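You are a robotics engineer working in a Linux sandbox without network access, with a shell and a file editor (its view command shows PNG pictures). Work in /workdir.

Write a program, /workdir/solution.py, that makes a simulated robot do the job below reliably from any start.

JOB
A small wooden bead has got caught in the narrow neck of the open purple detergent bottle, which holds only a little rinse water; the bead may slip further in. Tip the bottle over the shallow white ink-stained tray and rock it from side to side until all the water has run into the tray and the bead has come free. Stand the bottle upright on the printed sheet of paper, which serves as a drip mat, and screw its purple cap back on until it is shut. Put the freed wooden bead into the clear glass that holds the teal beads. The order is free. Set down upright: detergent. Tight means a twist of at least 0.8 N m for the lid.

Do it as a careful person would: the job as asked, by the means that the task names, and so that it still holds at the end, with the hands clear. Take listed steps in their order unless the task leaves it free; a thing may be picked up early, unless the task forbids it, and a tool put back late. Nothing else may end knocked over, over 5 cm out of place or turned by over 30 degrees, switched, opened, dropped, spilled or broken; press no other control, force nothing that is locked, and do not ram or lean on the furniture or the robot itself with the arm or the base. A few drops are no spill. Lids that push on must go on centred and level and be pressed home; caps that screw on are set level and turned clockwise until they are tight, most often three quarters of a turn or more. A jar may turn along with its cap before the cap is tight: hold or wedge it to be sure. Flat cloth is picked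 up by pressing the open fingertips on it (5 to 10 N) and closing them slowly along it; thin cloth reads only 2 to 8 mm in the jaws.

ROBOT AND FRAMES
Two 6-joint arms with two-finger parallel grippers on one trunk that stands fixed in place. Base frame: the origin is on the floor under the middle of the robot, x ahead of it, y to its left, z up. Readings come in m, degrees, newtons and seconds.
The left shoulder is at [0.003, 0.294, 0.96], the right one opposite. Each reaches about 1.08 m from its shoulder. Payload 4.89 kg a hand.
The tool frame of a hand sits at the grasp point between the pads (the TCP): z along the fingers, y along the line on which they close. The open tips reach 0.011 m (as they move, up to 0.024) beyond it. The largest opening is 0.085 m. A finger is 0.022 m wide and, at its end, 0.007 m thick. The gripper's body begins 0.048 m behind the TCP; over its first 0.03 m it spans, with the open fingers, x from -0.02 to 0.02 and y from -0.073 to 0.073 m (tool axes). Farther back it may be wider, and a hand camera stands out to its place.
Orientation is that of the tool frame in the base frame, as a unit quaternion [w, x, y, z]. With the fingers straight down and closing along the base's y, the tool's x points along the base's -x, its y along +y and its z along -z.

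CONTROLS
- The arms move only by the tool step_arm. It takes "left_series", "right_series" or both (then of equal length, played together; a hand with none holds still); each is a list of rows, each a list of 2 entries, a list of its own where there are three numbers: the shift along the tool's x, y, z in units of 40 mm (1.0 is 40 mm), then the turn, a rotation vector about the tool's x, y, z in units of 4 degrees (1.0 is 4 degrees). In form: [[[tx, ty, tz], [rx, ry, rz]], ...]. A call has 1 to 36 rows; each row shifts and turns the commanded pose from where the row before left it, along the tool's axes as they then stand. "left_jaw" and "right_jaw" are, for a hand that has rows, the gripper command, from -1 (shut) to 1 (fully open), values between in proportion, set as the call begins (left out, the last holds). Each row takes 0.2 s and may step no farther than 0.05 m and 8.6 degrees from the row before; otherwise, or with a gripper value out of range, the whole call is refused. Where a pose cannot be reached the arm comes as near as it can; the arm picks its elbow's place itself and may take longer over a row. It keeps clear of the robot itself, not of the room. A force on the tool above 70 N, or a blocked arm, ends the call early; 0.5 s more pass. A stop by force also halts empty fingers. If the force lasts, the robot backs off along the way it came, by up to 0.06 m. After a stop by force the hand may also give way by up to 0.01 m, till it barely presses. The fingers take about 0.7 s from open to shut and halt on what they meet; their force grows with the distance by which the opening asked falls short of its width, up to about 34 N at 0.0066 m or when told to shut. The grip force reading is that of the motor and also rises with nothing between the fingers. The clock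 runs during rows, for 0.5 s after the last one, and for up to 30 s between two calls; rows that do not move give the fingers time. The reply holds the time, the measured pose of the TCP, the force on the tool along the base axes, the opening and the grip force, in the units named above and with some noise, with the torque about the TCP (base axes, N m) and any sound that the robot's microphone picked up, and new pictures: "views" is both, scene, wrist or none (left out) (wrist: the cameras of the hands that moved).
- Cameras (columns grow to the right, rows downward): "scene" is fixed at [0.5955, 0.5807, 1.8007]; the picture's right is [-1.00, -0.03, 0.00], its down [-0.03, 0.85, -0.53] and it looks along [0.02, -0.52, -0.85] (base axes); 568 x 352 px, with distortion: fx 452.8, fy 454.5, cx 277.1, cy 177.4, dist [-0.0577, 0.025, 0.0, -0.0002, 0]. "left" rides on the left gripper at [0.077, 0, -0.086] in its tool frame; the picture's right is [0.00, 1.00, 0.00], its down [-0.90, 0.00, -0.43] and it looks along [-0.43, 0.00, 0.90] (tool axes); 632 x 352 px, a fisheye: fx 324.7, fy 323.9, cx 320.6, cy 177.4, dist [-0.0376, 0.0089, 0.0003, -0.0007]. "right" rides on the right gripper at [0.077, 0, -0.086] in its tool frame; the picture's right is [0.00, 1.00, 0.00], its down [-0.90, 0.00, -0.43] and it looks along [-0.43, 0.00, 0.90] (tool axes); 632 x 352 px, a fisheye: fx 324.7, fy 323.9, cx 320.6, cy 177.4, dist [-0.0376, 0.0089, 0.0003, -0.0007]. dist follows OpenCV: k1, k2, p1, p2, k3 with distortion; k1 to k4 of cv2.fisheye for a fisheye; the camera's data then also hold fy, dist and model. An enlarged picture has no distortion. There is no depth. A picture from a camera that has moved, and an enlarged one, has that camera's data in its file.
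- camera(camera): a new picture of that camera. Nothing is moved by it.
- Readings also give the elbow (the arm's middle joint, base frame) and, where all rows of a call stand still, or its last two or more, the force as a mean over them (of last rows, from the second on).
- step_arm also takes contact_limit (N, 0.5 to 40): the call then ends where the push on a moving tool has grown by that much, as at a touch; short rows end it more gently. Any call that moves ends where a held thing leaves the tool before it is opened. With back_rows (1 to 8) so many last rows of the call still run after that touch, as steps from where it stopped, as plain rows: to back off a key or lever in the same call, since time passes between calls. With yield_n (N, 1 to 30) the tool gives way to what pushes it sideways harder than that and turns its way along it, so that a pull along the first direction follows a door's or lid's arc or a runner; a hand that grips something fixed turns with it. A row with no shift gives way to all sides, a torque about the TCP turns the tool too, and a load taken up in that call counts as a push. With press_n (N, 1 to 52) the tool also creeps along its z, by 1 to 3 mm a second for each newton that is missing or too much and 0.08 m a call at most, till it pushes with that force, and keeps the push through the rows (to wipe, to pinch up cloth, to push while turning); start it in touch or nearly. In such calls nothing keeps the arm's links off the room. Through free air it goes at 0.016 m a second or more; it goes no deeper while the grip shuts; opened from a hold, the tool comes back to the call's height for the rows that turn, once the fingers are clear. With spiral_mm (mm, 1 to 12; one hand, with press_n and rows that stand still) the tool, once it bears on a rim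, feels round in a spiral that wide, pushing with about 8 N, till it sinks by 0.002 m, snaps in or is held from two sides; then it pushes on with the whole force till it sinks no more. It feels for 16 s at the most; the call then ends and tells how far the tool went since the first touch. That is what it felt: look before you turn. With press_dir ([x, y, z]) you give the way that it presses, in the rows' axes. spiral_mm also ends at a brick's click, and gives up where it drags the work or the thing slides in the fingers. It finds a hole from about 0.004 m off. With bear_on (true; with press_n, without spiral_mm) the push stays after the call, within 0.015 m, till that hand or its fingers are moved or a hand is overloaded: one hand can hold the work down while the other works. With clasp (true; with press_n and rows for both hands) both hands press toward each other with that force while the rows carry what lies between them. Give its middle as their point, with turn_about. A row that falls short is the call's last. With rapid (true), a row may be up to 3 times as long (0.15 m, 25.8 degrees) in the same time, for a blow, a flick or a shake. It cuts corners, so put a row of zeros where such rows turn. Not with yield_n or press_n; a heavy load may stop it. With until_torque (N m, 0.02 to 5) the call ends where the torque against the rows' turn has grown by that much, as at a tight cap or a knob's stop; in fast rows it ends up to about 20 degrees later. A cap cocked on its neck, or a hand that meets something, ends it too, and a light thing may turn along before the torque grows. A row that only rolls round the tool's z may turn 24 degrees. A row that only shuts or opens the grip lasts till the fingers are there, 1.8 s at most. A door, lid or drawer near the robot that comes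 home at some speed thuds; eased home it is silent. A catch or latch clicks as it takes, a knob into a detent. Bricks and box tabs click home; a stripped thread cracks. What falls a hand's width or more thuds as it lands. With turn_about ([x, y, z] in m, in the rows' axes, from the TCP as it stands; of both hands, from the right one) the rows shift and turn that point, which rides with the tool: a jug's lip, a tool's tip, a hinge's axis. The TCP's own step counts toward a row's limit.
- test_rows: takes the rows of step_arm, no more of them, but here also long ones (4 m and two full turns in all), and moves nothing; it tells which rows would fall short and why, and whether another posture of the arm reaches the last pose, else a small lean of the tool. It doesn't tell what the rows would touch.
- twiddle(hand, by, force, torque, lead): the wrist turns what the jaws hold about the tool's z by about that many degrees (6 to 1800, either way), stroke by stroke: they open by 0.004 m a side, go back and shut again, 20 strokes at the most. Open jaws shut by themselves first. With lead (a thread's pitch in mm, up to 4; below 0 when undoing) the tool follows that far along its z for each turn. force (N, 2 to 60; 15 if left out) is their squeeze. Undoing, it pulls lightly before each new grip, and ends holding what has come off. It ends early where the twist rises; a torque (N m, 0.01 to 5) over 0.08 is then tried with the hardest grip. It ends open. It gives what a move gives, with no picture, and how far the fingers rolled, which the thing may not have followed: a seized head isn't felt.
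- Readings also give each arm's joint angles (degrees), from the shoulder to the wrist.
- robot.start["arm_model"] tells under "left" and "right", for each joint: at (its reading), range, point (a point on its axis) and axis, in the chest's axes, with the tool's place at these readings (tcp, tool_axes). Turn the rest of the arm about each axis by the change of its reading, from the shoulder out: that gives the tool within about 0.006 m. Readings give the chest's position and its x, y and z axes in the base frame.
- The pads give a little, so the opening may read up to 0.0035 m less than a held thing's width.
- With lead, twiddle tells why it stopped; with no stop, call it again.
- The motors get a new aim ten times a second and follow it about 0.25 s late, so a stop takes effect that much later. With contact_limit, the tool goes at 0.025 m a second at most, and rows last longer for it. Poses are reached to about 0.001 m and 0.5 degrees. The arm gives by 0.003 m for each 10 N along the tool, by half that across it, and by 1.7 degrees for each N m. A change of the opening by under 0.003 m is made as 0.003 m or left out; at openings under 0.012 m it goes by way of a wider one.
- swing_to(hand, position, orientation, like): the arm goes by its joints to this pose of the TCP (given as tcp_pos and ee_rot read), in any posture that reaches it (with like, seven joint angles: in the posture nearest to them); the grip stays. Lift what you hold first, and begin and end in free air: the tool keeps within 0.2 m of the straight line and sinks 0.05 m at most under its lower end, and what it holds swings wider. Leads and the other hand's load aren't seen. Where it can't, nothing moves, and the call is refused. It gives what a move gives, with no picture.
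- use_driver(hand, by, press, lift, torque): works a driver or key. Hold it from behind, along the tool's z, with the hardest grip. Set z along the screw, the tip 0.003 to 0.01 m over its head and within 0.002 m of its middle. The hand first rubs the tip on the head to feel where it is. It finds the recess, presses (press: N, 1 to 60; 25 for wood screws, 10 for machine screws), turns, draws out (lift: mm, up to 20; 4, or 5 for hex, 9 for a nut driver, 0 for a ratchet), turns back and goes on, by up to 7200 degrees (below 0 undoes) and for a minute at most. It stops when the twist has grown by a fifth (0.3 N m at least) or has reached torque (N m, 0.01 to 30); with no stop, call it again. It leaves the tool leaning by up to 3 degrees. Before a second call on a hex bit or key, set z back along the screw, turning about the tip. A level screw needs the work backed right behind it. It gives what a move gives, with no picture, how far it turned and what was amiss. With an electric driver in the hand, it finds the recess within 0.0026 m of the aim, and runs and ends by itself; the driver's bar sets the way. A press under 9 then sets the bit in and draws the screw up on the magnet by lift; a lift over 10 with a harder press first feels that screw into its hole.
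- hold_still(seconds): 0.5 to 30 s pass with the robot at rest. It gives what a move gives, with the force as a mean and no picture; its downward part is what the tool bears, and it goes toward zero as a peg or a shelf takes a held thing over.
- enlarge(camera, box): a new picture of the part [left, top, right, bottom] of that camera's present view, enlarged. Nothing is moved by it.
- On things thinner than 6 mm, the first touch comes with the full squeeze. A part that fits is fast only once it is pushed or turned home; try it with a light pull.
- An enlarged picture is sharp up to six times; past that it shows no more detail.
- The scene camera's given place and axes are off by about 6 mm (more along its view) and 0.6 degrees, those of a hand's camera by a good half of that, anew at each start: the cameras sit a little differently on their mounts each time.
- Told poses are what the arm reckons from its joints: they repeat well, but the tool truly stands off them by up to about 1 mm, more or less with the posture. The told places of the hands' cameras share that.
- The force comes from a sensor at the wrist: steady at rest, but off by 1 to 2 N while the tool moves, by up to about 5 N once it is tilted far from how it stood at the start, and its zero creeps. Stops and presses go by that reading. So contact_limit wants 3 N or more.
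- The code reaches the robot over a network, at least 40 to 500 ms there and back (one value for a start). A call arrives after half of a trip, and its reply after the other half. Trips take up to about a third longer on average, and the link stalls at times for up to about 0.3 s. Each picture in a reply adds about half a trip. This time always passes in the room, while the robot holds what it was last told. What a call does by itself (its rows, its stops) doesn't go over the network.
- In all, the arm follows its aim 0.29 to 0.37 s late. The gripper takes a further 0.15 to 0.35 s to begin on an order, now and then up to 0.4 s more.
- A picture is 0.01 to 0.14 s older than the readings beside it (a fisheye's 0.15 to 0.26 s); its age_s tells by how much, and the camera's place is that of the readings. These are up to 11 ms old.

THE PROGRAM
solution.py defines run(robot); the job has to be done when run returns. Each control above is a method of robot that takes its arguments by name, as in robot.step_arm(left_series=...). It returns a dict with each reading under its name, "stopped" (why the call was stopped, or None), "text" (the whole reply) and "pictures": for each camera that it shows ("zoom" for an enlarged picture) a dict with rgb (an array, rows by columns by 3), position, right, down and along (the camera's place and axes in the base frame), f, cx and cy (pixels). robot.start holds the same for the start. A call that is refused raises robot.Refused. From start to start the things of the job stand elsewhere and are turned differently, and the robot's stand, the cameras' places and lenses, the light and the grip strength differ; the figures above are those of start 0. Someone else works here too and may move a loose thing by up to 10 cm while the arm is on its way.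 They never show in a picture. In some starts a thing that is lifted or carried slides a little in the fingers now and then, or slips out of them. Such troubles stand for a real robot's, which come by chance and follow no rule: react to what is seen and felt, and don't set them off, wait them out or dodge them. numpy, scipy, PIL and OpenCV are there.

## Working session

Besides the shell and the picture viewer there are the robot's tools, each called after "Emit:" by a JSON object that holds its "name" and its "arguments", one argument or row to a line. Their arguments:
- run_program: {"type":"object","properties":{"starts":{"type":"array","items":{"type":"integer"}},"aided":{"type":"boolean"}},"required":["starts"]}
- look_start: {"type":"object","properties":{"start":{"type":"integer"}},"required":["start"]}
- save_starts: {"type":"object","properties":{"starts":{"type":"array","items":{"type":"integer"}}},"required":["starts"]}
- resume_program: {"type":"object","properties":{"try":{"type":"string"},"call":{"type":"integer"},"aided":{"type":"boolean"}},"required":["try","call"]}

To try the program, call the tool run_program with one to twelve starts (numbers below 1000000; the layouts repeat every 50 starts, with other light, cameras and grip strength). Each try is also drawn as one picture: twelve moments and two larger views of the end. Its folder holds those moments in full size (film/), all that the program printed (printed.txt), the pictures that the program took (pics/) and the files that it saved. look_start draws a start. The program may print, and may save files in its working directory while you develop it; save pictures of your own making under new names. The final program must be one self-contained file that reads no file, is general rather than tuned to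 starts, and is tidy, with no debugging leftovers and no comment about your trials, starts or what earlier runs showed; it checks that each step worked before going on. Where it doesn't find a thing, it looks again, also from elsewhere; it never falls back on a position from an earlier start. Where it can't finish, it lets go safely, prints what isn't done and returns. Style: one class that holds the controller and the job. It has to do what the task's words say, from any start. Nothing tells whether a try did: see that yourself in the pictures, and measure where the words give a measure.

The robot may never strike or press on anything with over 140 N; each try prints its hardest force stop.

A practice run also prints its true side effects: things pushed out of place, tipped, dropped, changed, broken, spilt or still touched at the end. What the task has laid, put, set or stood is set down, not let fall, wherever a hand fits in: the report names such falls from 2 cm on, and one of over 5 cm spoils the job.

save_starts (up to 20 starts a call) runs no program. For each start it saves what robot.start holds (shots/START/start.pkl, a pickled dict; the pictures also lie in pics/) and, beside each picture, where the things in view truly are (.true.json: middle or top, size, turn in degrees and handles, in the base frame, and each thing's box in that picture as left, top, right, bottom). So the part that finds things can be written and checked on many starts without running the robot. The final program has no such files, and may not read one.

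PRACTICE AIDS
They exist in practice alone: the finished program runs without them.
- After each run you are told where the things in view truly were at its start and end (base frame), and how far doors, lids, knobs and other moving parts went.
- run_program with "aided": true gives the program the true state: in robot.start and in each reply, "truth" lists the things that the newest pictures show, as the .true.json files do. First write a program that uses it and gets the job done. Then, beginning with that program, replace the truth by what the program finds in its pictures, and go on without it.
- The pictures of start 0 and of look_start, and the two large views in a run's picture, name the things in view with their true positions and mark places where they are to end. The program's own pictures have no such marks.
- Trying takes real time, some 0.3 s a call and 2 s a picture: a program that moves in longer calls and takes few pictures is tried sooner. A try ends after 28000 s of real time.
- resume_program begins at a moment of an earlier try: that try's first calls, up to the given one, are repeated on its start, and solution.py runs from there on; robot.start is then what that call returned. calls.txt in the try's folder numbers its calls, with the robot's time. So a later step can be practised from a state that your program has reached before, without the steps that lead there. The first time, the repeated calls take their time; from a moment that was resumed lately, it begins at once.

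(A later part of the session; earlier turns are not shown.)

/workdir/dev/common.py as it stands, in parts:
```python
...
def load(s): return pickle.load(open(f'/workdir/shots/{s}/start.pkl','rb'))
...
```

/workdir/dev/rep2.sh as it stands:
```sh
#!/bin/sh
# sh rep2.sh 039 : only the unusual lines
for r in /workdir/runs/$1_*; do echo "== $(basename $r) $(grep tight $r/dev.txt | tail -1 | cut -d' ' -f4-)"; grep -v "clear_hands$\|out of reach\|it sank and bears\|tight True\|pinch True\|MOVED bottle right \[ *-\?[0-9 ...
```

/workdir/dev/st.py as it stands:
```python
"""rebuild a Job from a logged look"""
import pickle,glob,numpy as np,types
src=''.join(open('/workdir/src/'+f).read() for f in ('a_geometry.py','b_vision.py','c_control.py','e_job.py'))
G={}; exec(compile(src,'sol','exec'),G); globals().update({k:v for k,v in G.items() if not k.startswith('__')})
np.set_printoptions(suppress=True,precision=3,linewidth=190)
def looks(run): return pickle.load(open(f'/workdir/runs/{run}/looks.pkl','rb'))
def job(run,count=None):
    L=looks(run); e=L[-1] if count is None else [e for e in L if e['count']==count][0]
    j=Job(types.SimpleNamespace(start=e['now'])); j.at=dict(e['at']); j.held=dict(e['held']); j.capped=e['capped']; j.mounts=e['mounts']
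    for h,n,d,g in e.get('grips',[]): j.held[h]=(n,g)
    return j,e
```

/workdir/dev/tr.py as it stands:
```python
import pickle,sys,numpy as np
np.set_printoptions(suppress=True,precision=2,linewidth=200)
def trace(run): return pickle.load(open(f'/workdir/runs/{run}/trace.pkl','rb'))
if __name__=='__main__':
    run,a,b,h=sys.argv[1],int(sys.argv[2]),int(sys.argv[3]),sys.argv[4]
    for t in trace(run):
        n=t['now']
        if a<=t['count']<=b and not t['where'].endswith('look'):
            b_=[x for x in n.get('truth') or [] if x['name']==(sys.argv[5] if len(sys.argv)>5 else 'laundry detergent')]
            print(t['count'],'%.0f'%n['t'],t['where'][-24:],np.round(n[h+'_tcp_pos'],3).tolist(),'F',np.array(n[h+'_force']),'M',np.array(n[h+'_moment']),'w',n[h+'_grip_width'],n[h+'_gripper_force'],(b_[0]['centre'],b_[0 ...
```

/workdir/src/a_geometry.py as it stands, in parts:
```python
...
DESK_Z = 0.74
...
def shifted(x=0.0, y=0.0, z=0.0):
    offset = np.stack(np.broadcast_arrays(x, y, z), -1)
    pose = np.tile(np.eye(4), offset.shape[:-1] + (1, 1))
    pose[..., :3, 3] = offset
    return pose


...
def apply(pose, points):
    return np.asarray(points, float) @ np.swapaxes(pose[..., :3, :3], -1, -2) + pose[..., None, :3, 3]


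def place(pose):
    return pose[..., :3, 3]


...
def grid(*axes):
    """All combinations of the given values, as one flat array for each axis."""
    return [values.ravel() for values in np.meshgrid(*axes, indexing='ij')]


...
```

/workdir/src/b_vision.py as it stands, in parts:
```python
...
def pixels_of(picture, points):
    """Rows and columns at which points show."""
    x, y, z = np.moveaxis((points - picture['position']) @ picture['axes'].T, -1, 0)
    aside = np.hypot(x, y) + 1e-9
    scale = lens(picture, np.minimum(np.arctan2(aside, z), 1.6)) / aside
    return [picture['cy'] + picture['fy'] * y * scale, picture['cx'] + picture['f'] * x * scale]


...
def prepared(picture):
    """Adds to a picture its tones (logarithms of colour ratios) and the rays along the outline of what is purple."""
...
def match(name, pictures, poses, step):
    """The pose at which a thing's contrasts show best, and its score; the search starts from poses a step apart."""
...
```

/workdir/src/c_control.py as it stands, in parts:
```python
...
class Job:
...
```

Emit:
{"name": "run_program", "arguments": {
  "starts": [105,106,108,109,110,114,115,117,118,120,122,123],
  "aided": true
}}

```text
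start 105: the program ran to its end; ended at 298 s after 133 calls; force stops 0; side effects: none; picture: runs/039_start105/film.png
truly, at the start (base frame, m): laundry detergent middle [0.849, 0.108, 0.881], turned -162.0 degrees; mixing tray middle [0.58, 0.132, 0.748], turned 100.0 degrees; paper sheet middle [1.011, -0.212, 0.74], its own corners [[0.835, -0.222, 0.74], [0.977, -0.385, 0.74], [1.187, -0.202, 0.74], [1.046, -0.039, 0.74]], 100% lying open; wooden bead middle [0.859, 0.111, 0.99], turned 108.0 degrees; bead jar middle [0.585, 0.4, 0.786], turned -40.0 degrees
truly, at the end (base frame, m): laundry detergent middle [1.012, -0.21, 0.882], turned -140.0 degrees; mixing tray middle [0.58, 0.132, 0.748], turned 100.0 degrees; paper sheet middle [1.012, -0.212, 0.74], its own corners [[0.836, -0.221, 0.74], [0.977, -0.385, 0.74], [1.188, -0.202, 0.74], [1.047, -0.039, 0.74]], 100% lying open; wooden bead middle [0.576, 0.394, 0.766], turned 32.0 degrees; bead jar middle [0.585, 0.399, 0.786], turned -40.0 degrees

start 106: the program ran to its end; ended at 491 s after 195 calls; force stops 0; side effects: inky palette was pushed out of place; picture: runs/039_start106/film.png
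truly, at the start (base frame, m): laundry detergent middle [0.805, 0.001, 0.881], turned 143.0 degrees; mixing tray middle [0.691, 0.152, 0.748], turned 129.0 degrees; paper sheet middle [1.011, -0.212, 0.74], its own corners [[0.835, -0.222, 0.74], [0.977, -0.385, 0.74], [1.187, -0.202, 0.74], [1.046, -0.039, 0.74]], 100% lying open; wooden bead middle [0.813, -0.005, 0.99], turned 53.0 degrees; bead jar middle [0.616, 0.402, 0.786], turned 8.0 degrees
truly, at the end (base frame, m): laundry detergent middle [1.014, -0.212, 0.882], turned -140.0 degrees; mixing tray middle [0.622, 0.205, 0.748], turned 125.0 degrees; paper sheet middle [1.012, -0.211, 0.74], its own corners [[0.836, -0.222, 0.74], [0.978, -0.384, 0.74], [1.188, -0.201, 0.74], [1.046, -0.038, 0.74]], 100% lying open; wooden bead middle [0.612, 0.398, 0.766], turned -112.0 degrees; bead jar middle [0.617, 0.402, 0.786], turned 8.0 degrees
truly, parts that move: paper suitcase lid turns from 0 (shut) to 100 (open) degrees: -0 at the start, -0 to -0 on the way, -0 at the end
Trouble in emptying the bottle into the tray: the bottle has slid in the fingers.

start 108: the program ran to its end; ended at 447 s after 149 calls; force stops 0; side effects: none; picture: runs/039_start108/film.png
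truly, at the start (base frame, m): laundry detergent middle [0.912, -0.071, 0.881], turned -121.0 degrees; mixing tray middle [0.839, 0.285, 0.748], turned 66.0 degrees; paper sheet middle [1.082, -0.212, 0.74], its own corners [[0.906, -0.222, 0.74], [1.047, -0.385, 0.74], [1.258, -0.202, 0.74], [1.116, -0.039, 0.74]], 100% lying open; wooden bead middle [0.917, -0.062, 0.99], turned 149.0 degrees; bead jar middle [0.559, 0.243, 0.786], turned -116.0 degrees
truly, at the end (base frame, m): laundry detergent middle [1.082, -0.213, 0.882], turned -151.0 degrees; mixing tray middle [0.839, 0.285, 0.748], turned 66.0 degrees; paper sheet middle [1.082, -0.213, 0.74], its own corners [[0.906, -0.223, 0.74], [1.047, -0.386, 0.74], [1.258, -0.203, 0.74], [1.116, -0.04, 0.74]], 100% lying open; wooden bead middle [0.555, 0.241, 0.765], turned -61.0 degrees; bead jar middle [0.559, 0.243, 0.786], turned -116.0 degrees

start 109: the program ran to its end; ended at 444 s after 150 calls; force stops 0; side effects: none; picture: runs/039_start109/film.png
truly, at the start (base frame, m): laundry detergent middle [0.853, 0.083, 0.881], turned 172.0 degrees; mixing tray middle [0.669, 0.355, 0.748], turned -160.0 degrees; paper sheet middle [1.011, -0.212, 0.74], its own corners [[0.835, -0.222, 0.74], [0.977, -0.385, 0.74], [1.187, -0.202, 0.74], [1.046, -0.039, 0.74]], 100% lying open; wooden bead middle [0.863, 0.081, 0.99], turned 82.0 degrees; bead jar middle [0.443, 0.376, 0.786], turned 28.0 degrees
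truly, at the end (base frame, m): laundry detergent middle [0.986, -0.228, 0.882], turned -139.0 degrees; mixing tray middle [0.669, 0.355, 0.748], turned -161.0 degrees; paper sheet middle [1.011, -0.213, 0.74], its own corners [[0.835, -0.223, 0.74], [0.977, -0.386, 0.74], [1.187, -0.202, 0.74], [1.045, -0.04, 0.74]], 100% lying open; wooden bead middle [0.451, 0.372, 0.766], turned -49.0 degrees; bead jar middle [0.443, 0.376, 0.786], turned 28.0 degrees

start 110: the program ran to its end; ended at 400 s after 165 calls; force stops 0; side effects: none; picture: runs/039_start110/film.png
truly, at the start (base frame, m): laundry detergent middle [0.883, -0.096, 0.881], turned -108.0 degrees; mixing tray middle [0.728, 0.126, 0.748], turned 132.0 degrees; paper sheet middle [1.082, -0.212, 0.74], its own corners [[0.906, -0.222, 0.74], [1.048, -0.385, 0.74], [1.258, -0.202, 0.74], [1.116, -0.039, 0.74]], 100% lying open; wooden bead middle [0.886, -0.086, 0.99], turned 162.0 degrees; bead jar middle [0.561, 0.242, 0.786], turned -96.0 degrees
truly, at the end (base frame, m): laundry detergent middle [1.077, -0.223, 0.882], turned -150.0 degrees; mixing tray middle [0.728, 0.126, 0.748], turned 132.0 degrees; paper sheet middle [1.083, -0.212, 0.74], its own corners [[0.907, -0.223, 0.74], [1.05, -0.385, 0.74], [1.259, -0.2, 0.74], [1.116, -0.038, 0.74]], 100% lying open; wooden bead middle [0.562, 0.237, 0.766], turned 131.0 degrees; bead jar middle [0.561, 0.242, 0.786], turned -96.0 degrees

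start 114: the program ran to its end; ended at 409 s after 149 calls; force stops 0; side effects: none; picture: runs/039_start114/film.png
truly, at the start (base frame, m): laundry detergent middle [0.834, 0.071, 0.881], turned 153.0 degrees; mixing tray middle [0.447, 0.257, 0.748], turned 24.0 degrees; paper sheet middle [1.011, -0.212, 0.74], its own corners [[0.835, -0.222, 0.74], [0.977, -0.385, 0.74], [1.187, -0.202, 0.74], [1.046, -0.039, 0.74]], 100% lying open; wooden bead middle [0.843, 0.066, 0.99], turned 63.0 degrees; bead jar middle [0.591, 0.335, 0.786], turned 126.0 degrees
truly, at the end (base frame, m): laundry detergent middle [1.009, -0.215, 0.882], turned -138.0 degrees; mixing tray middle [0.447, 0.257, 0.748], turned 24.0 degrees; paper sheet middle [1.012, -0.212, 0.74], its own corners [[0.836, -0.223, 0.74], [0.979, -0.385, 0.74], [1.188, -0.201, 0.74], [1.046, -0.039, 0.74]], 100% lying open; wooden bead middle [0.596, 0.341, 0.766], turned -141.0 degrees; bead jar middle [0.591, 0.335, 0.786], turned 126.0 degrees

start 115: the program ran to its end; ended at 1029 s after 366 calls; force stops 0; side effects: none; picture: runs/039_start115/film.png
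truly, at the start (base frame, m): laundry detergent middle [0.829, -0.116, 0.881], turned 49.0 degrees; mixing tray middle [0.673, 0.222, 0.748], turned 174.0 degrees; paper sheet middle [1.011, -0.212, 0.74], its own corners [[0.835, -0.222, 0.74], [0.977, -0.385, 0.74], [1.187, -0.202, 0.74], [1.046, -0.039, 0.74]], 100% lying open; wooden bead middle [0.822, -0.123, 0.99], turned -41.0 degrees; bead jar middle [0.44, 0.189, 0.786], turned 49.0 degrees
truly, at the end (base frame, m): laundry detergent middle [0.642, 0.095, 0.881], turned -172.0 degrees; mixing tray middle [0.673, 0.222, 0.748], turned 174.0 degrees; paper sheet middle [1.011, -0.212, 0.74], its own corners [[0.835, -0.222, 0.74], [0.977, -0.385, 0.74], [1.187, -0.202, 0.74], [1.046, -0.039, 0.74]], 100% lying open; bead jar middle [0.44, 0.189, 0.786], turned 49.0 degrees; lid middle [0.642, 0.095, 1.007], turned -108.0 degrees
Trouble in emptying the bottle into the tray: the bead is nowhere to be seen.
Trouble in standing the bottle on the paper: no way to the paper.
Trouble in standing the bottle on the paper: the right arm has no clear way.
Trouble in putting the bead into the glass: the bead is nowhere to be seen.
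Trouble in putting the bead into the glass: the bead is nowhere to be seen.
Trouble in putting the bead into the glass: the bead is nowhere to be seen.
Trouble in putting the bead into the glass: the bead is nowhere to be seen.
Trouble in putting the bead into the glass: the bead is nowhere to be seen.
Not done: putting the bead into the glass; taking the hands away.

start 117: the program ran to its end; ended at 495 s after 170 calls; force stops 0; side effects: detergent/cap on the floor; picture: runs/039_start117/film.png
truly, at the start (base frame, m): laundry detergent middle [0.854, -0.116, 0.881], turned -134.0 degrees; mixing tray middle [0.665, 0.366, 0.748], turned -100.0 degrees; paper sheet middle [1.011, -0.212, 0.74], its own corners [[0.835, -0.222, 0.74], [0.977, -0.385, 0.74], [1.187, -0.202, 0.74], [1.046, -0.039, 0.74]], 100% lying open; wooden bead middle [0.861, -0.109, 0.99], turned 136.0 degrees; bead jar middle [0.463, 0.411, 0.786], turned 127.0 degrees
truly, at the end (base frame, m): laundry detergent middle [0.785, 0.127, 0.881], turned -155.0 degrees; mixing tray middle [0.665, 0.366, 0.748], turned -100.0 degrees; paper sheet middle [1.011, -0.212, 0.74], its own corners [[0.835, -0.222, 0.74], [0.977, -0.385, 0.74], [1.187, -0.202, 0.74], [1.046, -0.039, 0.74]], 100% lying open; wooden bead middle [0.68, 0.415, 0.752], turned 119.0 degrees; bead jar middle [0.463, 0.411, 0.786], turned 127.0 degrees
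Trouble in screwing the cap on: the left arm was stopped (stopped in row 12 (left hand): the held thing left the tool; the commanded pose is now the measured one).
Trouble in screwing the cap on: the cap is nowhere to be seen.
Trouble in screwing the cap on: the cap is nowhere to be seen.
Trouble in screwing the cap on: the cap is nowhere to be seen.
Trouble in screwing the cap on: the cap is nowhere to be seen.
Not done: screwing the cap on; standing the bottle on the paper; putting the bead into the glass; taking the hands away.

start 118: the program ran to its end; ended at 937 s after 370 calls; force stops 0; side effects: none; picture: runs/039_start118/film.png
truly, at the start (base frame, m): laundry detergent middle [0.931, 0.069, 0.881], turned -126.0 degrees; mixing tray middle [0.581, 0.11, 0.748], turned -165.0 degrees; paper sheet middle [1.011, -0.212, 0.74], its own corners [[0.835, -0.222, 0.74], [0.977, -0.385, 0.74], [1.187, -0.202, 0.74], [1.046, -0.039, 0.74]], 100% lying open; wooden bead middle [0.936, 0.077, 0.99], turned 144.0 degrees; bead jar middle [0.473, 0.262, 0.786], turned 155.0 degrees
truly, at the end (base frame, m): laundry detergent middle [0.7, 0.322, 0.881], turned -136.0 degrees; mixing tray middle [0.581, 0.11, 0.748], turned -165.0 degrees; paper sheet middle [1.011, -0.212, 0.74], its own corners [[0.835, -0.222, 0.74], [0.977, -0.385, 0.74], [1.187, -0.202, 0.74], [1.046, -0.039, 0.74]], 100% lying open; wooden bead middle [0.534, 0.064, 0.753], turned 18.0 degrees; bead jar middle [0.473, 0.262, 0.786], turned 155.0 degrees
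Trouble in emptying the bottle into the tray: the bead is nowhere to be seen.
Trouble in emptying the bottle into the tray: the bead is nowhere to be seen.
Trouble in emptying the bottle into the tray: the bead is nowhere to be seen.
Trouble in emptying the bottle into the tray: the bead is nowhere to be seen.
Trouble in emptying the bottle into the tray: the bead is nowhere to be seen.
Not done: emptying the bottle into the tray; screwing the cap on; standing the bottle on the paper; putting the bead into the glass; taking the hands away.

start 120: the program ran to its end; ended at 478 s after 184 calls; force stops 0; side effects: none; picture: runs/039_start120/film.png
truly, at the start (base frame, m): laundry detergent middle [0.913, 0.106, 0.881], turned 87.0 degrees; mixing tray middle [0.566, 0.117, 0.748], turned -128.0 degrees; paper sheet middle [1.011, -0.212, 0.74], its own corners [[0.835, -0.222, 0.74], [0.977, -0.385, 0.74], [1.187, -0.202, 0.74], [1.046, -0.039, 0.74]], 100% lying open; wooden bead middle [0.912, 0.096, 0.99], turned -3.0 degrees; bead jar middle [0.611, 0.355, 0.786], turned 77.0 degrees
truly, at the end (base frame, m): laundry detergent middle [1.005, -0.212, 0.882], turned -139.0 degrees; mixing tray middle [0.567, 0.116, 0.748], turned -129.0 degrees; paper sheet middle [1.012, -0.211, 0.74], its own corners [[0.836, -0.222, 0.74], [0.979, -0.384, 0.74], [1.188, -0.201, 0.74], [1.046, -0.038, 0.74]], 100% lying open; wooden bead middle [0.605, 0.351, 0.767], turned -147.0 degrees; bead jar middle [0.611, 0.355, 0.786], turned 77.0 degrees
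Trouble in emptying the bottle into the tray: the bottle has slid in the fingers.

start 122: the program ran to its end; ended at 380 s after 137 calls; force stops 0; side effects: none; picture: runs/039_start122/film.png
truly, at the start (base frame, m): laundry detergent middle [0.835, 0.17, 0.881], turned -146.0 degrees; mixing tray middle [0.559, 0.165, 0.748], turned -18.0 degrees; paper sheet middle [1.047, -0.177, 0.74], its own corners [[0.87, -0.187, 0.74], [1.012, -0.35, 0.74], [1.223, -0.167, 0.74], [1.081, -0.004, 0.74]], 100% lying open; wooden bead middle [0.843, 0.176, 0.99], turned 124.0 degrees; bead jar middle [0.566, 0.482, 0.786], turned 8.0 degrees
truly, at the end (base frame, m): laundry detergent middle [1.047, -0.168, 0.882], turned -138.0 degrees; mixing tray middle [0.559, 0.165, 0.748], turned -18.0 degrees; paper sheet middle [1.047, -0.176, 0.74], its own corners [[0.871, -0.185, 0.74], [1.013, -0.349, 0.74], [1.224, -0.166, 0.74], [1.082, -0.003, 0.74]], 100% lying open; wooden bead middle [0.583, 0.47, 0.767], turned -110.0 degrees; bead jar middle [0.566, 0.482, 0.786], turned 8.0 degrees

start 123: the program ran to its end; ended at 364 s after 152 calls; force stops 0; side effects: none; picture: runs/039_start123/film.png
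truly, at the start (base frame, m): laundry detergent middle [0.981, 0.027, 0.881], turned 49.0 degrees; mixing tray middle [0.718, 0.281, 0.748], turned 111.0 degrees; paper sheet middle [1.047, -0.247, 0.74], its own corners [[0.87, -0.258, 0.74], [1.012, -0.421, 0.74], [1.223, -0.237, 0.74], [1.081, -0.074, 0.74]], 100% lying open; wooden bead middle [0.975, 0.019, 0.99], turned -41.0 degrees; bead jar middle [0.544, 0.359, 0.786], turned -163.0 degrees
truly, at the end (base frame, m): laundry detergent middle [1.044, -0.251, 0.882], turned -140.0 degrees; mixing tray middle [0.718, 0.281, 0.748], turned 111.0 degrees; paper sheet middle [1.047, -0.247, 0.74], its own corners [[0.871, -0.256, 0.74], [1.012, -0.42, 0.74], [1.223, -0.238, 0.74], [1.082, -0.074, 0.74]], 100% lying open; wooden bead middle [0.562, 0.367, 0.767], turned -36.0 degrees; bead jar middle [0.544, 0.359, 0.786], turned -163.0 degrees; cassette tape middle [0.332, 0.573, 0.765], turned -33.0 degrees
```

```bash
cd /workdir; sh dev/rep2.sh 039 16
```

```text
== 039_start105 True -100 1.08 0.2464 spirals 0
== 039_start106 True -101 1.09 0.2473 spirals 0
[39 99s] MOVED bottle right [-35.  11. -10.] tilt 16 empty_bottle/pour
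[39 99s] MOVED tray None [-68.  60.   0.] tilt 0 empty_bottle/pour
[39 99s] MOVED cap None [-8. -2.  0.] tilt 0 empty_bottle/pour
[67 161s] OFF cap [-14.  -9.   0.] 0 0.51
[67 161s] has_moved cap [-23. -11.  -0.]
[174 444s] MOVED tray None [-1. -7.  0.] tilt 0 ake_bead/pinch_bead/pinch_bead/roll_bead
[174 444s] pinch False [ 40. -35.] over 19.8 w 0.0 pitch 90
== 039_start108 True -100 1.07 0.2428 spirals 0
[4 7s] OFF bottle [10.  8.  1.] 0 0.61
[98 301s] MOVED cap left [-0.  1. -6.] tilt 0 cap_bottle/seat_cap
== 039_start109 True -100 1.06 0.2469 spirals 1
== 039_start110 True -100 1.07 0.2477 spirals 0
[4 6s] OFF tray [-5.  9.  0.] 0 0.67
[40 96s] OFF tray [-6. -8.  0.] 0 0.53
[46 109s] OFF tray [-6. -7.  0.] 0 0.54
[49 114s] OFF tray [-6. -7.  0.] 0 0.55
[75 204s] OFF bead [-3. -7.  1.] 0 0.75
[144 359s] pinch False [57. 34.] over 16.5 w 0.0 pitch 90
== 039_start114 True -100 1.05 0.2463 spirals 1
== 039_start115 True -96 1.03 0.2472 spirals 1
[73 216s] MISS bead 0.36
[75 219s] MISS bead 0.4
[77 227s] MISS bead 0.18
[79 232s] MISS bead 0.36
[81 237s] MISS bead 0.44
[83 246s] MISS bead 0.18
[85 250s] MISS bead 0.4
[87 253s] MISS bead 0.37
[89 258s] MISS bead 0.19
[91 262s] MISS bead 0.45
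[146 422s] MISS bead 0.52
[148 425s] MISS bead 0.49
[150 430s] MISS bead 0.22
[152 434s] MISS bead 0.44
[195 559s] MISS paper 0.35
[197 564s] MISS paper 0.24
== 039_start117 
[18 42s] MOVED bottle right [-18.  -0. -13.] tilt 0 empty_bottle/lift_bottle/hover
[19 42s] GRIP right bottle  [ 6.  3. 11.]
[70 189s] TEXT cap_bottle/bring_cap/go_to_any ['heard: thud, thud', 'stopped in row 12 (left hand): the held thing left the tool; the comman
[76 207s] MISS cap 0
[79 220s] MISS cap 0.47
[82 235s] MISS cap 0
[84 238s] MISS cap 0
[86 243s] MISS cap 0.0
[88 248s] MISS cap 0
[90 253s] MISS cap 0
[92 258s] MISS cap 0
[94 262s] MISS cap 0
[96 266s] MISS cap 0
[100 279s] MISS cap 0
[102 284s] MISS cap 0
[104 287s] MISS cap 0
== 039_start118 
[4 6s] OFF bottle [9. 3. 1.] 0 0.78
[58 148s] MISS bead 0.33
[60 150s] MISS bead 0.33
[62 155s] MISS bead 0.35
[64 159s] OFF bead [6. 4. 0.] 0 0.6
[66 163s] MISS bead 0.33
[68 167s] MISS bead 0.31
[70 172s] MISS bead 0.46
[72 176s] MISS bead 0.34
[74 184s] MISS bead 0.31
[76 190s] MISS bead 0.41
[131 332s] MISS bead 0.32
[133 334s] MISS bead 0.39
[135 341s] MISS bead 0.37
[137 344s] MISS bead 0.4
[139 349s] MISS bead 0.46
== 039_start120 True -102 1.06 0.2466 spirals 0
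[41 113s] MOVED bottle right [-31.   8.  -3.] tilt 13 empty_bottle/pour
== 039_start122 True -100 1.08 0.2475 spirals 0
== 039_start123 True -110 1.03 0.2479 spirals 1
[4 6s] OFF bottle [-2.  1.  1.] -6 0.48
```

```bash
cd /workdir/dev; export OMP_NUM_THREADS=1; cat > d11.py <<'EOF'
from st import *
from tr import trace
import cv2
ims=[]
for run,cs in (('039_start115',(73,75)),('039_start118',(58,64))):
    for e in looks(run):
        if e['count'] in cs:
            ims.append(e['shots']['left']['rgb']); print(run,e['count'],e['true'].get('bead'))
cv2.imwrite('/tmp/o.png',np.vstack([np.hstack(ims[:2]),np.hstack(ims[2:])])[...,::-1])
for t in trace('039_start115')[36:74]:
    n=t['now']; b={x['name']:x for x in n.get('truth') or []}
    if 'left_tcp_pos' in n: print(t['count'],t['where'][-26:],b.get('wooden bead',{}).get('centre'),b.get('laundry detergent',{}).get('centre'),b.get('laundry detergent',{}).get('tilt'),[l for l in n['text'].split('\n') if 'heard' in l])
EOF
python3 d11.py
```

```text
039_start115 73 {'name': 'wooden bead', 'centre': [0.666, 0.197, 0.752], 'size': [0.018, 0.017, 0.016], 'yaw': -173.0, 'tilt': 180, 'foot_top_z': [0.744, 0.76]}
039_start115 75 {'name': 'wooden bead', 'centre': [0.666, 0.197, 0.752], 'size': [0.018, 0.017, 0.016], 'yaw': -173.0, 'tilt': 180, 'foot_top_z': [0.744, 0.76]}
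039_start118 58 {'name': 'wooden bead', 'centre': [0.534, 0.064, 0.753], 'size': [0.018, 0.017, 0.016], 'yaw': 18.0, 'tilt': 90, 'foot_top_z': [0.74, 0.765]}
039_start118 64 {'name': 'wooden bead', 'centre': [0.534, 0.064, 0.753], 'size': [0.018, 0.017, 0.016], 'yaw': 18.0, 'tilt': 90, 'foot_top_z': [0.74, 0.765]}
37 bottle/pour/view/go_to_any [0.845, -0.091, 1.009] [0.835, -0.092, 0.9] 1 []
40 empty_bottle/pour [0.681, 0.228, 1.039] [0.671, 0.224, 0.93] 1 []
43 empty_bottle/pour/tip [0.688, 0.18, 0.909] [0.714, 0.076, 0.888] 72 []
46 empty_bottle/pour/tip [0.693, 0.173, 0.817] [0.728, 0.07, 0.834] 92 []
49 empty_bottle/pour/tip [0.666, 0.197, 0.752] [0.736, 0.092, 0.847] 111 []
50 empty_bottle/pour [0.666, 0.197, 0.752] [0.736, 0.092, 0.847] 112 []
53 empty_bottle/pour/tip [0.666, 0.197, 0.752] [0.732, 0.117, 0.874] 124 []
56 empty_bottle/pour/tip [0.666, 0.197, 0.752] [0.722, 0.156, 0.901] 143 []
59 empty_bottle/pour/tip [0.666, 0.197, 0.752] [0.708, 0.204, 0.914] 162 []
60 empty_bottle/pour [0.666, 0.197, 0.752] [0.71, 0.204, 0.914] 161 []
61 empty_bottle/pour [0.666, 0.197, 0.752] [0.709, 0.204, 0.914] 161 []
62 empty_bottle/pour/tip [0.666, 0.197, 0.752] [0.726, 0.075, 0.846] 84 []
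63 empty_bottle/pour/tip [0.666, 0.197, 0.752] [0.676, 0.227, 0.934] 4 []
65 /stand_bottle/carry_to_any [0.666, 0.197, 0.752] [0.609, 0.412, 0.897] 2 []
67 tand_bottle/set_down/hover [0.666, 0.197, 0.752] [0.608, 0.412, 0.899] 2 []
68 bottle/set_down/touch_down [0.666, 0.197, 0.752] [0.609, 0.412, 0.884] 2 []
69 e/set_down/let_go/set_jaws [0.666, 0.197, 0.752] [0.614, 0.412, 0.881] 0 []
70 and_bottle/set_down/let_go [0.666, 0.197, 0.752] [0.614, 0.412, 0.881] 0 []
71 tand_bottle/park/go_to_any [0.666, 0.197, 0.752] [0.614, 0.412, 0.881] 0 []
72 ttle/search/view/go_to_any [0.666, 0.197, 0.752] [0.614, 0.412, 0.881] 0 []
74 ttle/search/view/go_to_any [0.666, 0.197, 0.752] [0.614, 0.412, 0.881] 0 []
```

View /tmp/o.png

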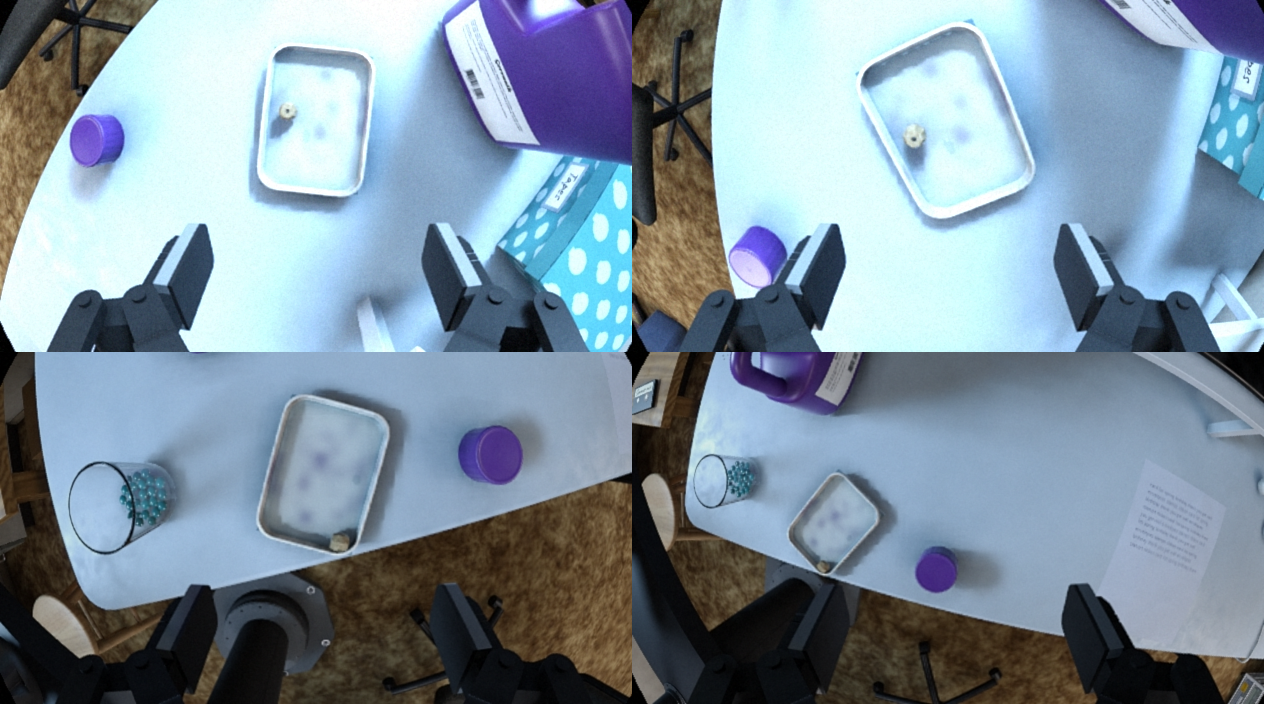

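```bash
cd /workdir/dev; export OMP_NUM_THREADS=1; python3 tr.py 039_start106 30 41 right | cut -c1-210;  python3 tr.py 039_start120 36 43 right | cut -c1-210; python3 tr.py 039_start117 64 72 left lid | cut -c1-210; python3 tr.py 035_start19 91 97 left lid | cut -c1-210; python3 - <<'EOF'
from st import *
from tr import trace
for run,c in (('039_start117',70),('035_start19',95)):
    j,e=job(run); T=trace(run)
    print([ (apply(np.linalg.inv(j.at['desk']),[t['now']['left_tcp_pos']])[0]).round(3) for t in T[c-2:c]], apply(np.linalg.inv(j.at['desk']),[place(j.at['bottle'])]))
    print(T[c-1]['now']['text'][-400:])
EOF
```

```text
30 81 handle/close_on/set_jaws [0.792, -0.04, 0.898] F [ 1.4 -2.2  0.9] M [-0.06  0.12  0.41] w 0.0239 41.8 ([0.858, -0.022, 0.882], 0)
33 85 bottle/lift_bottle/hover [0.791, -0.041, 0.917] F [ 1.5 -1.6 -1. ] M [-0.06  0.25  0.31] w 0.0239 42.0 ([0.857, -0.022, 0.901], 0)
35 87 bottle/lift_bottle/hover [0.792, -0.04, 0.916] F [ 1.8 -2.  -1. ] M [-0.07  0.23  0.36] w 0.0239 42.0 ([0.858, -0.021, 0.899], 0)
36 93 ttle/pour/view/go_to_any [0.792, -0.04, 0.915] F [ 2.1 -1.5 -1. ] M [-0.08  0.22  0.32] w 0.0239 41.4 ([0.858, -0.021, 0.899], 1)
39 99 empty_bottle/pour [0.655, 0.093, 0.948] F [ 0.9 -0.4 -2.4] M [-0.01  0.09  0.08] w 0.0239 42.3 ([0.694, 0.134, 0.897], 16)
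36 90 bottle/lift_bottle/hover [0.798, 0.026, 0.916] F [ 3.1 -0.3 -3.9] M [ 0.06 -0.06  0.14] w 0.0239 36.0 ([0.863, 0.045, 0.9], 0)
37 99 ttle/pour/view/go_to_any [0.798, 0.026, 0.916] F [ 3.3 -0.2 -3.5] M [0.05 0.01 0.13] w 0.0239 35.5 ([0.863, 0.044, 0.9], 0)
38 106 ttle/pour/view/go_to_any [0.798, 0.026, 0.916] F [ 2.7 -0.4 -3.4] M [0.05 0.   0.14] w 0.0239 36.0 ([0.863, 0.045, 0.9], 0)
41 113 empty_bottle/pour [0.543, 0.055, 0.948] F [ 5.1  1.3 -4.2] M [0.21 0.03 0.59] w 0.0239 36.0 ([0.572, 0.111, 0.901], 13)
64 174 _cap/reach_for/go_to_any [0.687, -0.019, 0.856] F [-0.7  0.2  1.4] M [-0.04 -0.07  0.  ] w 0.0853 0.1 ([0.686, -0.021, 0.76], 0)
66 177 bottle/take_cap/close_on [0.688, -0.021, 0.796] F [-0.5  0.7  1.4] M [-0.11 -0.05 -0.03] w 0.0853 0.2 ([0.686, -0.021, 0.76], 0)
67 180 bottle/take_cap/close_on [0.687, -0.02, 0.766] F [-0.1  0.1  1.4] M [-0.02 -0.01 -0.01] w 0.0853 0.2 ([0.686, -0.021, 0.76], 0)
68 182 ke_cap/close_on/set_jaws [0.687, -0.02, 0.766] F [-0.5  0.3  1.7] M [-0.05 -0.05  0.  ] w 0.0577 44.2 ([0.686, -0.02, 0.76], 0)
69 185 cap_bottle/take_cap [0.688, -0.021, 0.856] F [-0.3  0.3  0.5] M [-0.04 -0.02 -0.01] w 0.0577 43.1 ([0.687, -0.021, 0.85], 0)
70 189 ttle/bring_cap/go_to_any [0.719, -0.037, 0.932] F [-0.2  0.6  0. ] M [-0.11 -0.02 -0.01] w 0.0025 0.1 
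71 191 ar_hands/let_go/set_jaws [0.719, -0.037, 0.932] F [0.2 0.5 0.3] M [-0.06  0.03  0.  ] w 0.0849 0.1 
72 194 hands/clear_hands/let_go [0.717, -0.032, 0.991] F [-0.1  0.5  0.7] M [-0.07  0.   -0.03] w 0.0849 0.1 
91 235 bottle/take_cap/close_on [0.684, -0.021, 0.796] F [ 0.2 -0.5  0.2] M [0.06 0.04 0.03] w 0.0852 0.1 ([0.686, -0.021, 0.76], 0)
92 238 bottle/take_cap/close_on [0.684, -0.021, 0.766] F [ 0.2 -0.2  0.3] M [0.02 0.02 0.03] w 0.0852 0.0 ([0.686, -0.021, 0.76], 0)
93 240 ke_cap/close_on/set_jaws [0.684, -0.021, 0.766] F [ 0.  -0.1  0.4] M [ 0.   -0.01  0.02] w 0.0576 32.7 ([0.686, -0.021, 0.76], 0)
94 243 cap_bottle/take_cap [0.684, -0.021, 0.856] F [ 0.2  0.3 -0.9] M [-0.06  0.03  0.  ] w 0.0576 32.4 ([0.686, -0.021, 0.85], 0)
95 246 ttle/bring_cap/go_to_any [0.723, -0.023, 0.98] F [ 0.  -0.1 -0.7] M [ 0.   -0.01  0.  ] w 0.0 12.8 ([0.801, -0.172, 0.76], 0)
96 249 ar_hands/let_go/set_jaws [0.723, -0.024, 0.98] F [ 0.1  0.1 -0.7] M [-0.03 -0.01  0.01] w 0.0852 0.0 ([0.801, -0.172, 0.76], 0)
97 251 hands/clear_hands/let_go [0.719, -0.02, 1.04] F [-0.1  0.  -0.8] M [ 0.   -0.01  0.01] w 0.0852 0.1 ([0.801, -0.172, 0.76], 0)
[array([0.52, 0.07, 0.12]), array([0.56, 0.08, 0.19])] [[0.48 0.24 0.  ]]
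orce: 0.0
right_joint angles: [-31.7, -5.9, 0.0, 100.3, -42.3, -40.5, -39.1]
right_elbow: [0.0258, -0.3909, 1.3831]
left joints allow a turn about the tool's z of: [40.0, -300.0]
chest position: [-0.0, 0.0, 0.9601]
chest axes: [[1.0, 0.0, 0.0], [0.0, 1.0, 0.0], [0.0, 0.0, 1.0]]
heard: thud, thud
stopped in row 12 (left hand): the held thing left the tool; the commanded pose is now the measured one
[array([0.52, 0.07, 0.12]), array([0.55, 0.1 , 0.24])] [[0.88 0.17 0.  ]]
pper_force: 0.1
right_joint angles: [-31.8, -6.2, 0.0, 100.5, -42.6, -40.3, -39.3]
right_elbow: [0.0241, -0.39, 1.382]
left joints allow a turn about the tool's z of: [230.0, -120.0]
chest position: [-0.0001, -0.0, 0.96]
chest axes: [[1.0, 0.0, 0.0], [0.0, 1.0, 0.0], [0.0, 0.0, 1.0]]
heard: thud
stopped in row 12 (left hand): the held thing left the tool; the commanded pose is now the measured one
```

View /workdir/runs/039_start115/film.png

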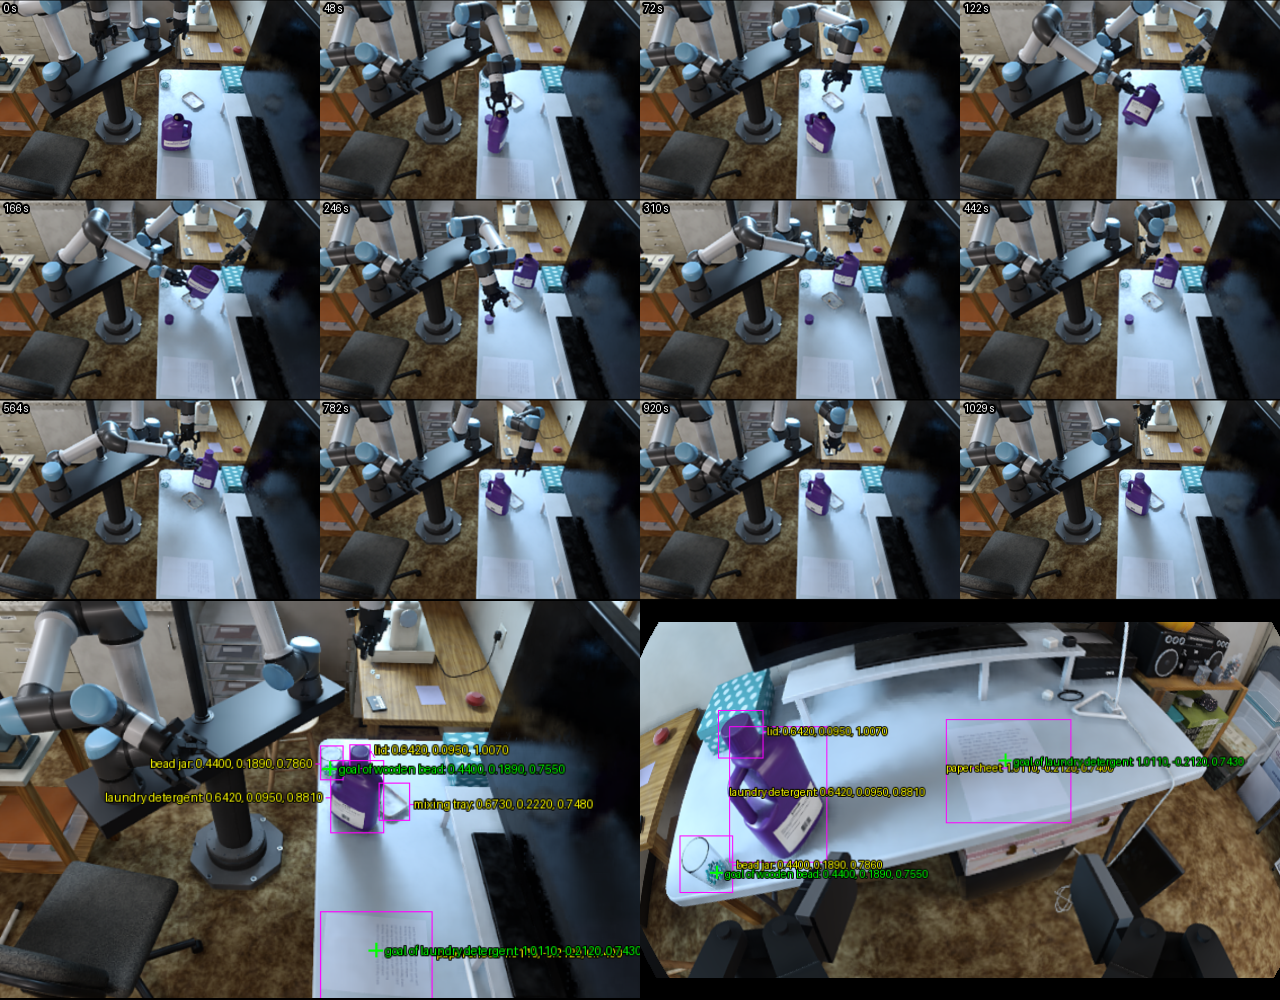

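Emit:
{"name": "save_starts", "arguments": {
  "starts": [100,101,102,103,104,105,106,107,108,109,110,111,112,113,114,115,116,117,118,119]
}}

```text
shots/100: start.pkl, pics/000_scene.true.json, pics/000_right.true.json, pics/000_left.true.json
shots/101: start.pkl, pics/000_scene.true.json, pics/000_right.true.json, pics/000_left.true.json
shots/102: start.pkl, pics/000_scene.true.json, pics/000_right.true.json, pics/000_left.true.json
shots/103: start.pkl, pics/000_scene.true.json, pics/000_right.true.json, pics/000_left.true.json
shots/104: start.pkl, pics/000_scene.true.json, pics/000_right.true.json, pics/000_left.true.json
shots/105: start.pkl, pics/000_scene.true.json, pics/000_right.true.json, pics/000_left.true.json
shots/106: start.pkl, pics/000_scene.true.json, pics/000_right.true.json, pics/000_left.true.json
shots/107: start.pkl, pics/000_scene.true.json, pics/000_right.true.json, pics/000_left.true.json
shots/108: start.pkl, pics/000_scene.true.json, pics/000_right.true.json, pics/000_left.true.json
shots/109: start.pkl, pics/000_scene.true.json, pics/000_right.true.json, pics/000_left.true.json
shots/110: start.pkl, pics/000_scene.true.json, pics/000_right.true.json, pics/000_left.true.json
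shots/111: start.pkl, pics/000_scene.true.json, pics/000_right.true.json, pics/000_left.true.json
shots/112: start.pkl, pics/000_scene.true.json, pics/000_right.true.json, pics/000_left.true.json
shots/113: start.pkl, pics/000_scene.true.json, pics/000_right.true.json, pics/000_left.true.json
shots/114: start.pkl, pics/000_scene.true.json, pics/000_right.true.json, pics/000_left.true.json
shots/115: start.pkl, pics/000_scene.true.json, pics/000_right.true.json, pics/000_left.true.json
shots/116: start.pkl, pics/000_scene.true.json, pics/000_right.true.json, pics/000_left.true.json
shots/117: start.pkl, pics/000_scene.true.json, pics/000_right.true.json, pics/000_left.true.json
shots/118: start.pkl, pics/000_scene.true.json, pics/000_right.true.json, pics/000_left.true.json
shots/119: start.pkl, pics/000_scene.true.json, pics/000_right.true.json, pics/000_left.true.json
```

```bash
cd /workdir/dev; export OMP_NUM_THREADS=1; cat > expo.py <<'EOF'
import pickle,glob,numpy as np,os,sys
np.set_printoptions(suppress=True,linewidth=200)
R=[]
for d in sorted(glob.glob('/workdir/shots/*'),key=lambda d:int(os.path.basename(d))):
    s=pickle.load(open(d+'/start.pkl','rb')); row=[int(os.path.basename(d))]
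    for c in ('left','right','scene'):
        im=s['pictures'][c]['rgb'].astype(float); m=im.mean(-1); hi=im[(m>=np.percentile(m,88))&(m<=np.percentile(m,96))]
        row+=list(hi.mean(0).round())
    R.append(row)
R=np.array(R,int); np.save('/tmp/expo.npy',R)
for k,c in enumerate(('left','right','scene')):
    o=R[np.argsort(R[:,1+3*k:4+3*k].sum(1))][:,[0,1+3*k,2+3*k,3+3*k]]
    print(c,'darkest',o[:3].tolist(),'median',o[len(o)//2].tolist(),'brightest',o[-6:].tolist())
print(np.corrcoef([R[:,1:4].sum(1),R[:,4:7].sum(1),R[:,7:].sum(1)]).round(2))
print(R[R[:,0]==115])
EOF
python3 expo.py; python3 - <<'EOF'
from st import *
import os,cv2
out=[]
for run in sorted(os.path.basename(r) for p in ('023','030','035','038','039') for r in glob.glob(f'/workdir/runs/{p}_*')):
    try: L=looks(run)
    except Exception: continue
    v=[np.percentile(e['shots']['left']['rgb'].reshape(-1,3),80,axis=0) for e in L if 'left' in e['shots']]
    out.append((int(np.median(v,0).sum()),run,np.median(v,0).astype(int).tolist(),np.max(v,0).astype(int).tolist()))
for o in sorted(out)[:3]+sorted(out)[-6:]: print(o[1:])
EOF
```

```text
left darkest [[38, 142, 172, 204], [32, 150, 175, 202], [31, 144, 179, 211]] median [28, 175, 212, 246] brightest [[26, 203, 242, 255], [106, 208, 239, 254], [117, 211, 243, 255], [7, 206, 252, 255], [6, 226, 255, 255], [115, 237, 254, 254]]
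right darkest [[23, 152, 181, 215], [8, 170, 193, 214], [19, 166, 195, 227]] median [105, 187, 225, 254] brightest [[33, 211, 250, 254], [104, 212, 251, 255], [22, 219, 252, 254], [6, 225, 251, 254], [110, 224, 251, 255], [14, 242, 255, 255]]
scene darkest [[15, 139, 160, 181], [17, 147, 162, 175], [29, 142, 162, 186]] median [115, 164, 188, 208] brightest [[109, 173, 200, 223], [108, 167, 201, 234], [12, 187, 202, 222], [116, 175, 205, 234], [26, 186, 207, 228], [119, 234, 254, 255]]
[[1.   0.1  0.2 ]
 [0.1  1.   0.24]
 [0.2  0.24 1.  ]]
[[115 237 254 254 204 239 253 164 188 208]]
('035_start37', [128, 152, 176], [147, 180, 214])
('035_start38', [133, 156, 182], [152, 183, 216])
('030_start38', [135, 160, 184], [151, 183, 215])
('023_start1', [169, 201, 229], [193, 232, 255])
('039_start122', [171, 201, 236], [189, 229, 255])
('035_start1', [172, 205, 235], [199, 237, 255])
('039_start117', [181, 206, 235], [205, 233, 255])
('039_start106', [181, 210, 238], [209, 240, 255])
('039_start115', [210, 253, 255], [244, 255, 255])
```

```bash
cd /workdir/dev; export OMP_NUM_THREADS=1; cat > mkset.py <<'EOF'
"""collects left pictures for the bead and paper tests"""
from st import *
import os
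bead,paper=[],[]
for run in sorted(os.path.basename(r) for p in ('023','030','035','038','039','04?') for r in glob.glob(f'/workdir/runs/{p}_*')):
    try: L=looks(run)
    except Exception: continue
    nb=npp=0
    for e in L:
        names=[s[0] for s in e.get('sightings',[]) if s[1]>.001]
        item=lambda: dict(run=run,count=e['count'],shots=e['shots'],at=e['at'],true=e['true'],now=e['now'],held=e['held'],capped=e['capped'])
        if 'bead' in names and 'bead' in e['true'] and e['true']['bead']['centre'][2]<.76 and nb<(14 if '115' in run or '118' in run else 2): bead.append(item()); nb+=1
        if 'paper' in names and npp<(12 if '115' in run else 1): paper.append(item()); npp+=1
        if e['count']<6 and 'right' in e['shots']: s=item(); s['at']=L[1]['at']; s['survey']=True; paper.append(s)
pickle.dump((bead,paper),open('/tmp/set.pkl','wb')); print(len(bead),len(paper))
EOF
python3 mkset.py; cat > eb.py <<'EOF'
from st import *
import sys,cv2
bead,paper=pickle.load(open('/tmp/set.pkl','rb')); R=[]; crops=[]
for e in bead:
    P=prepared(e['shots']['left']); j=Job(types.SimpleNamespace(start=e['now'])); j.at=dict(e['at']); c=np.array(e['true']['bead']['centre'])
    r,cc=pixels_of(P,c); d=np.linalg.norm(c-P['position'])
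    if not (10<r<340 and 10<cc<620): continue
    pose,s=match('bead',[P],shifted(*c[:2],DESK_Z+.013)@shifted(*grid([-.005,0,.005],[-.005,0,.005])),.005)
    x,y=grid(np.arange(-.02,1.15,.005),np.arange(.01,.45,.005)); poses=j.at['desk']@shifted(x,y,.011); poses=poses[np.linalg.norm(place(poses)-c,axis=1)>.03]
    fp,fs=match('bead',[P],poses,.005)
    R.append((s,fs,d,np.linalg.norm((place(pose)-c)[:2])*1000,e['run'],e['count'],place(np.linalg.inv(j.at['desk'])@fp)[:2].round(2)))
print('true lowest'); [print('  %.2f d%.2f e%.0f'%(r[0],r[2],r[3]),r[4],r[5],end=';') for r in sorted(R,key=lambda r:r[0]) [:int(sys.argv[1])]]
print('\nfalse highest'); [print('  %.2f'%r[1],r[4],r[5],r[6],end=';') for r in sorted(R,key=lambda r:-r[1])[:10]]
print('\nerr',np.percentile([r[3] for r in R if r[2]<.35],(50,90,100)),'true median',np.median([r[0] for r in R]))
EOF
time python3 eb.py 30
```

```text
105 91
true lowest
  0.00 d0.57 e10 039_start115 77;  0.00 d0.57 e10 039_start115 83;  0.00 d0.50 e10 039_start115 89;  0.34 d0.46 e2 039_start115 79;  0.36 d0.30 e3 039_start115 73;  0.37 d0.43 e1 039_start115 87;  0.40 d0.46 e1 039_start115 85;  0.41 d0.24 e2 039_start115 75;  0.43 d0.46 e2 039_start115 91;  0.44 d0.46 e5 039_start115 81;  0.44 d0.46 e3 039_start115 152;  0.49 d0.24 e3 039_start115 148;  0.52 d0.30 e3 039_start115 146;  0.62 d0.24 e4 023_start12 72;  0.65 d0.31 e5 023_start12 74;  0.66 d0.31 e3 039_start120 167;  0.70 d0.30 e2 039_start120 108;  0.72 d0.31 e2 035_start37 77;  0.74 d0.30 e1 038_start4 138;  0.75 d0.31 e8 039_start110 75;  0.76 d0.25 e2 030_start16 73;  0.77 d0.49 e4 039_start118 137;  0.77 d0.31 e3 038_start4 199;  0.78 d0.49 e2 039_start118 74;  0.79 d0.25 e2 030_start37 135;  0.79 d0.50 e4 039_start118 64;  0.80 d0.31 e2 030_start37 75;  0.80 d0.30 e1 039_start106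 107;  0.80 d0.50 e4 039_start118 72;  0.80 d0.31 e1 039_start117 58;
false highest
  0.74 039_start108 72 [0.11 0.01];  0.66 038_start2 162 [0.7  0.01];  0.66 035_start16 75 [0.18 0.01];  0.65 035_start21 75 [0.82 0.01];  0.64 023_start19 80 [0.53 0.01];  0.63 039_start106 165 [0.58 0.01];  0.62 039_start118 133 [-0.01  0.14];  0.62 030_start21 111 [0.1  0.01];  0.61 035_start39 139 [0.14 0.01];  0.61 035_start37 137 [0.58 0.01];
err [1.757 3.052 7.954] true median 0.84541893
real	0m22.507s
user	0m20.768s
sys	0m1.719s
```

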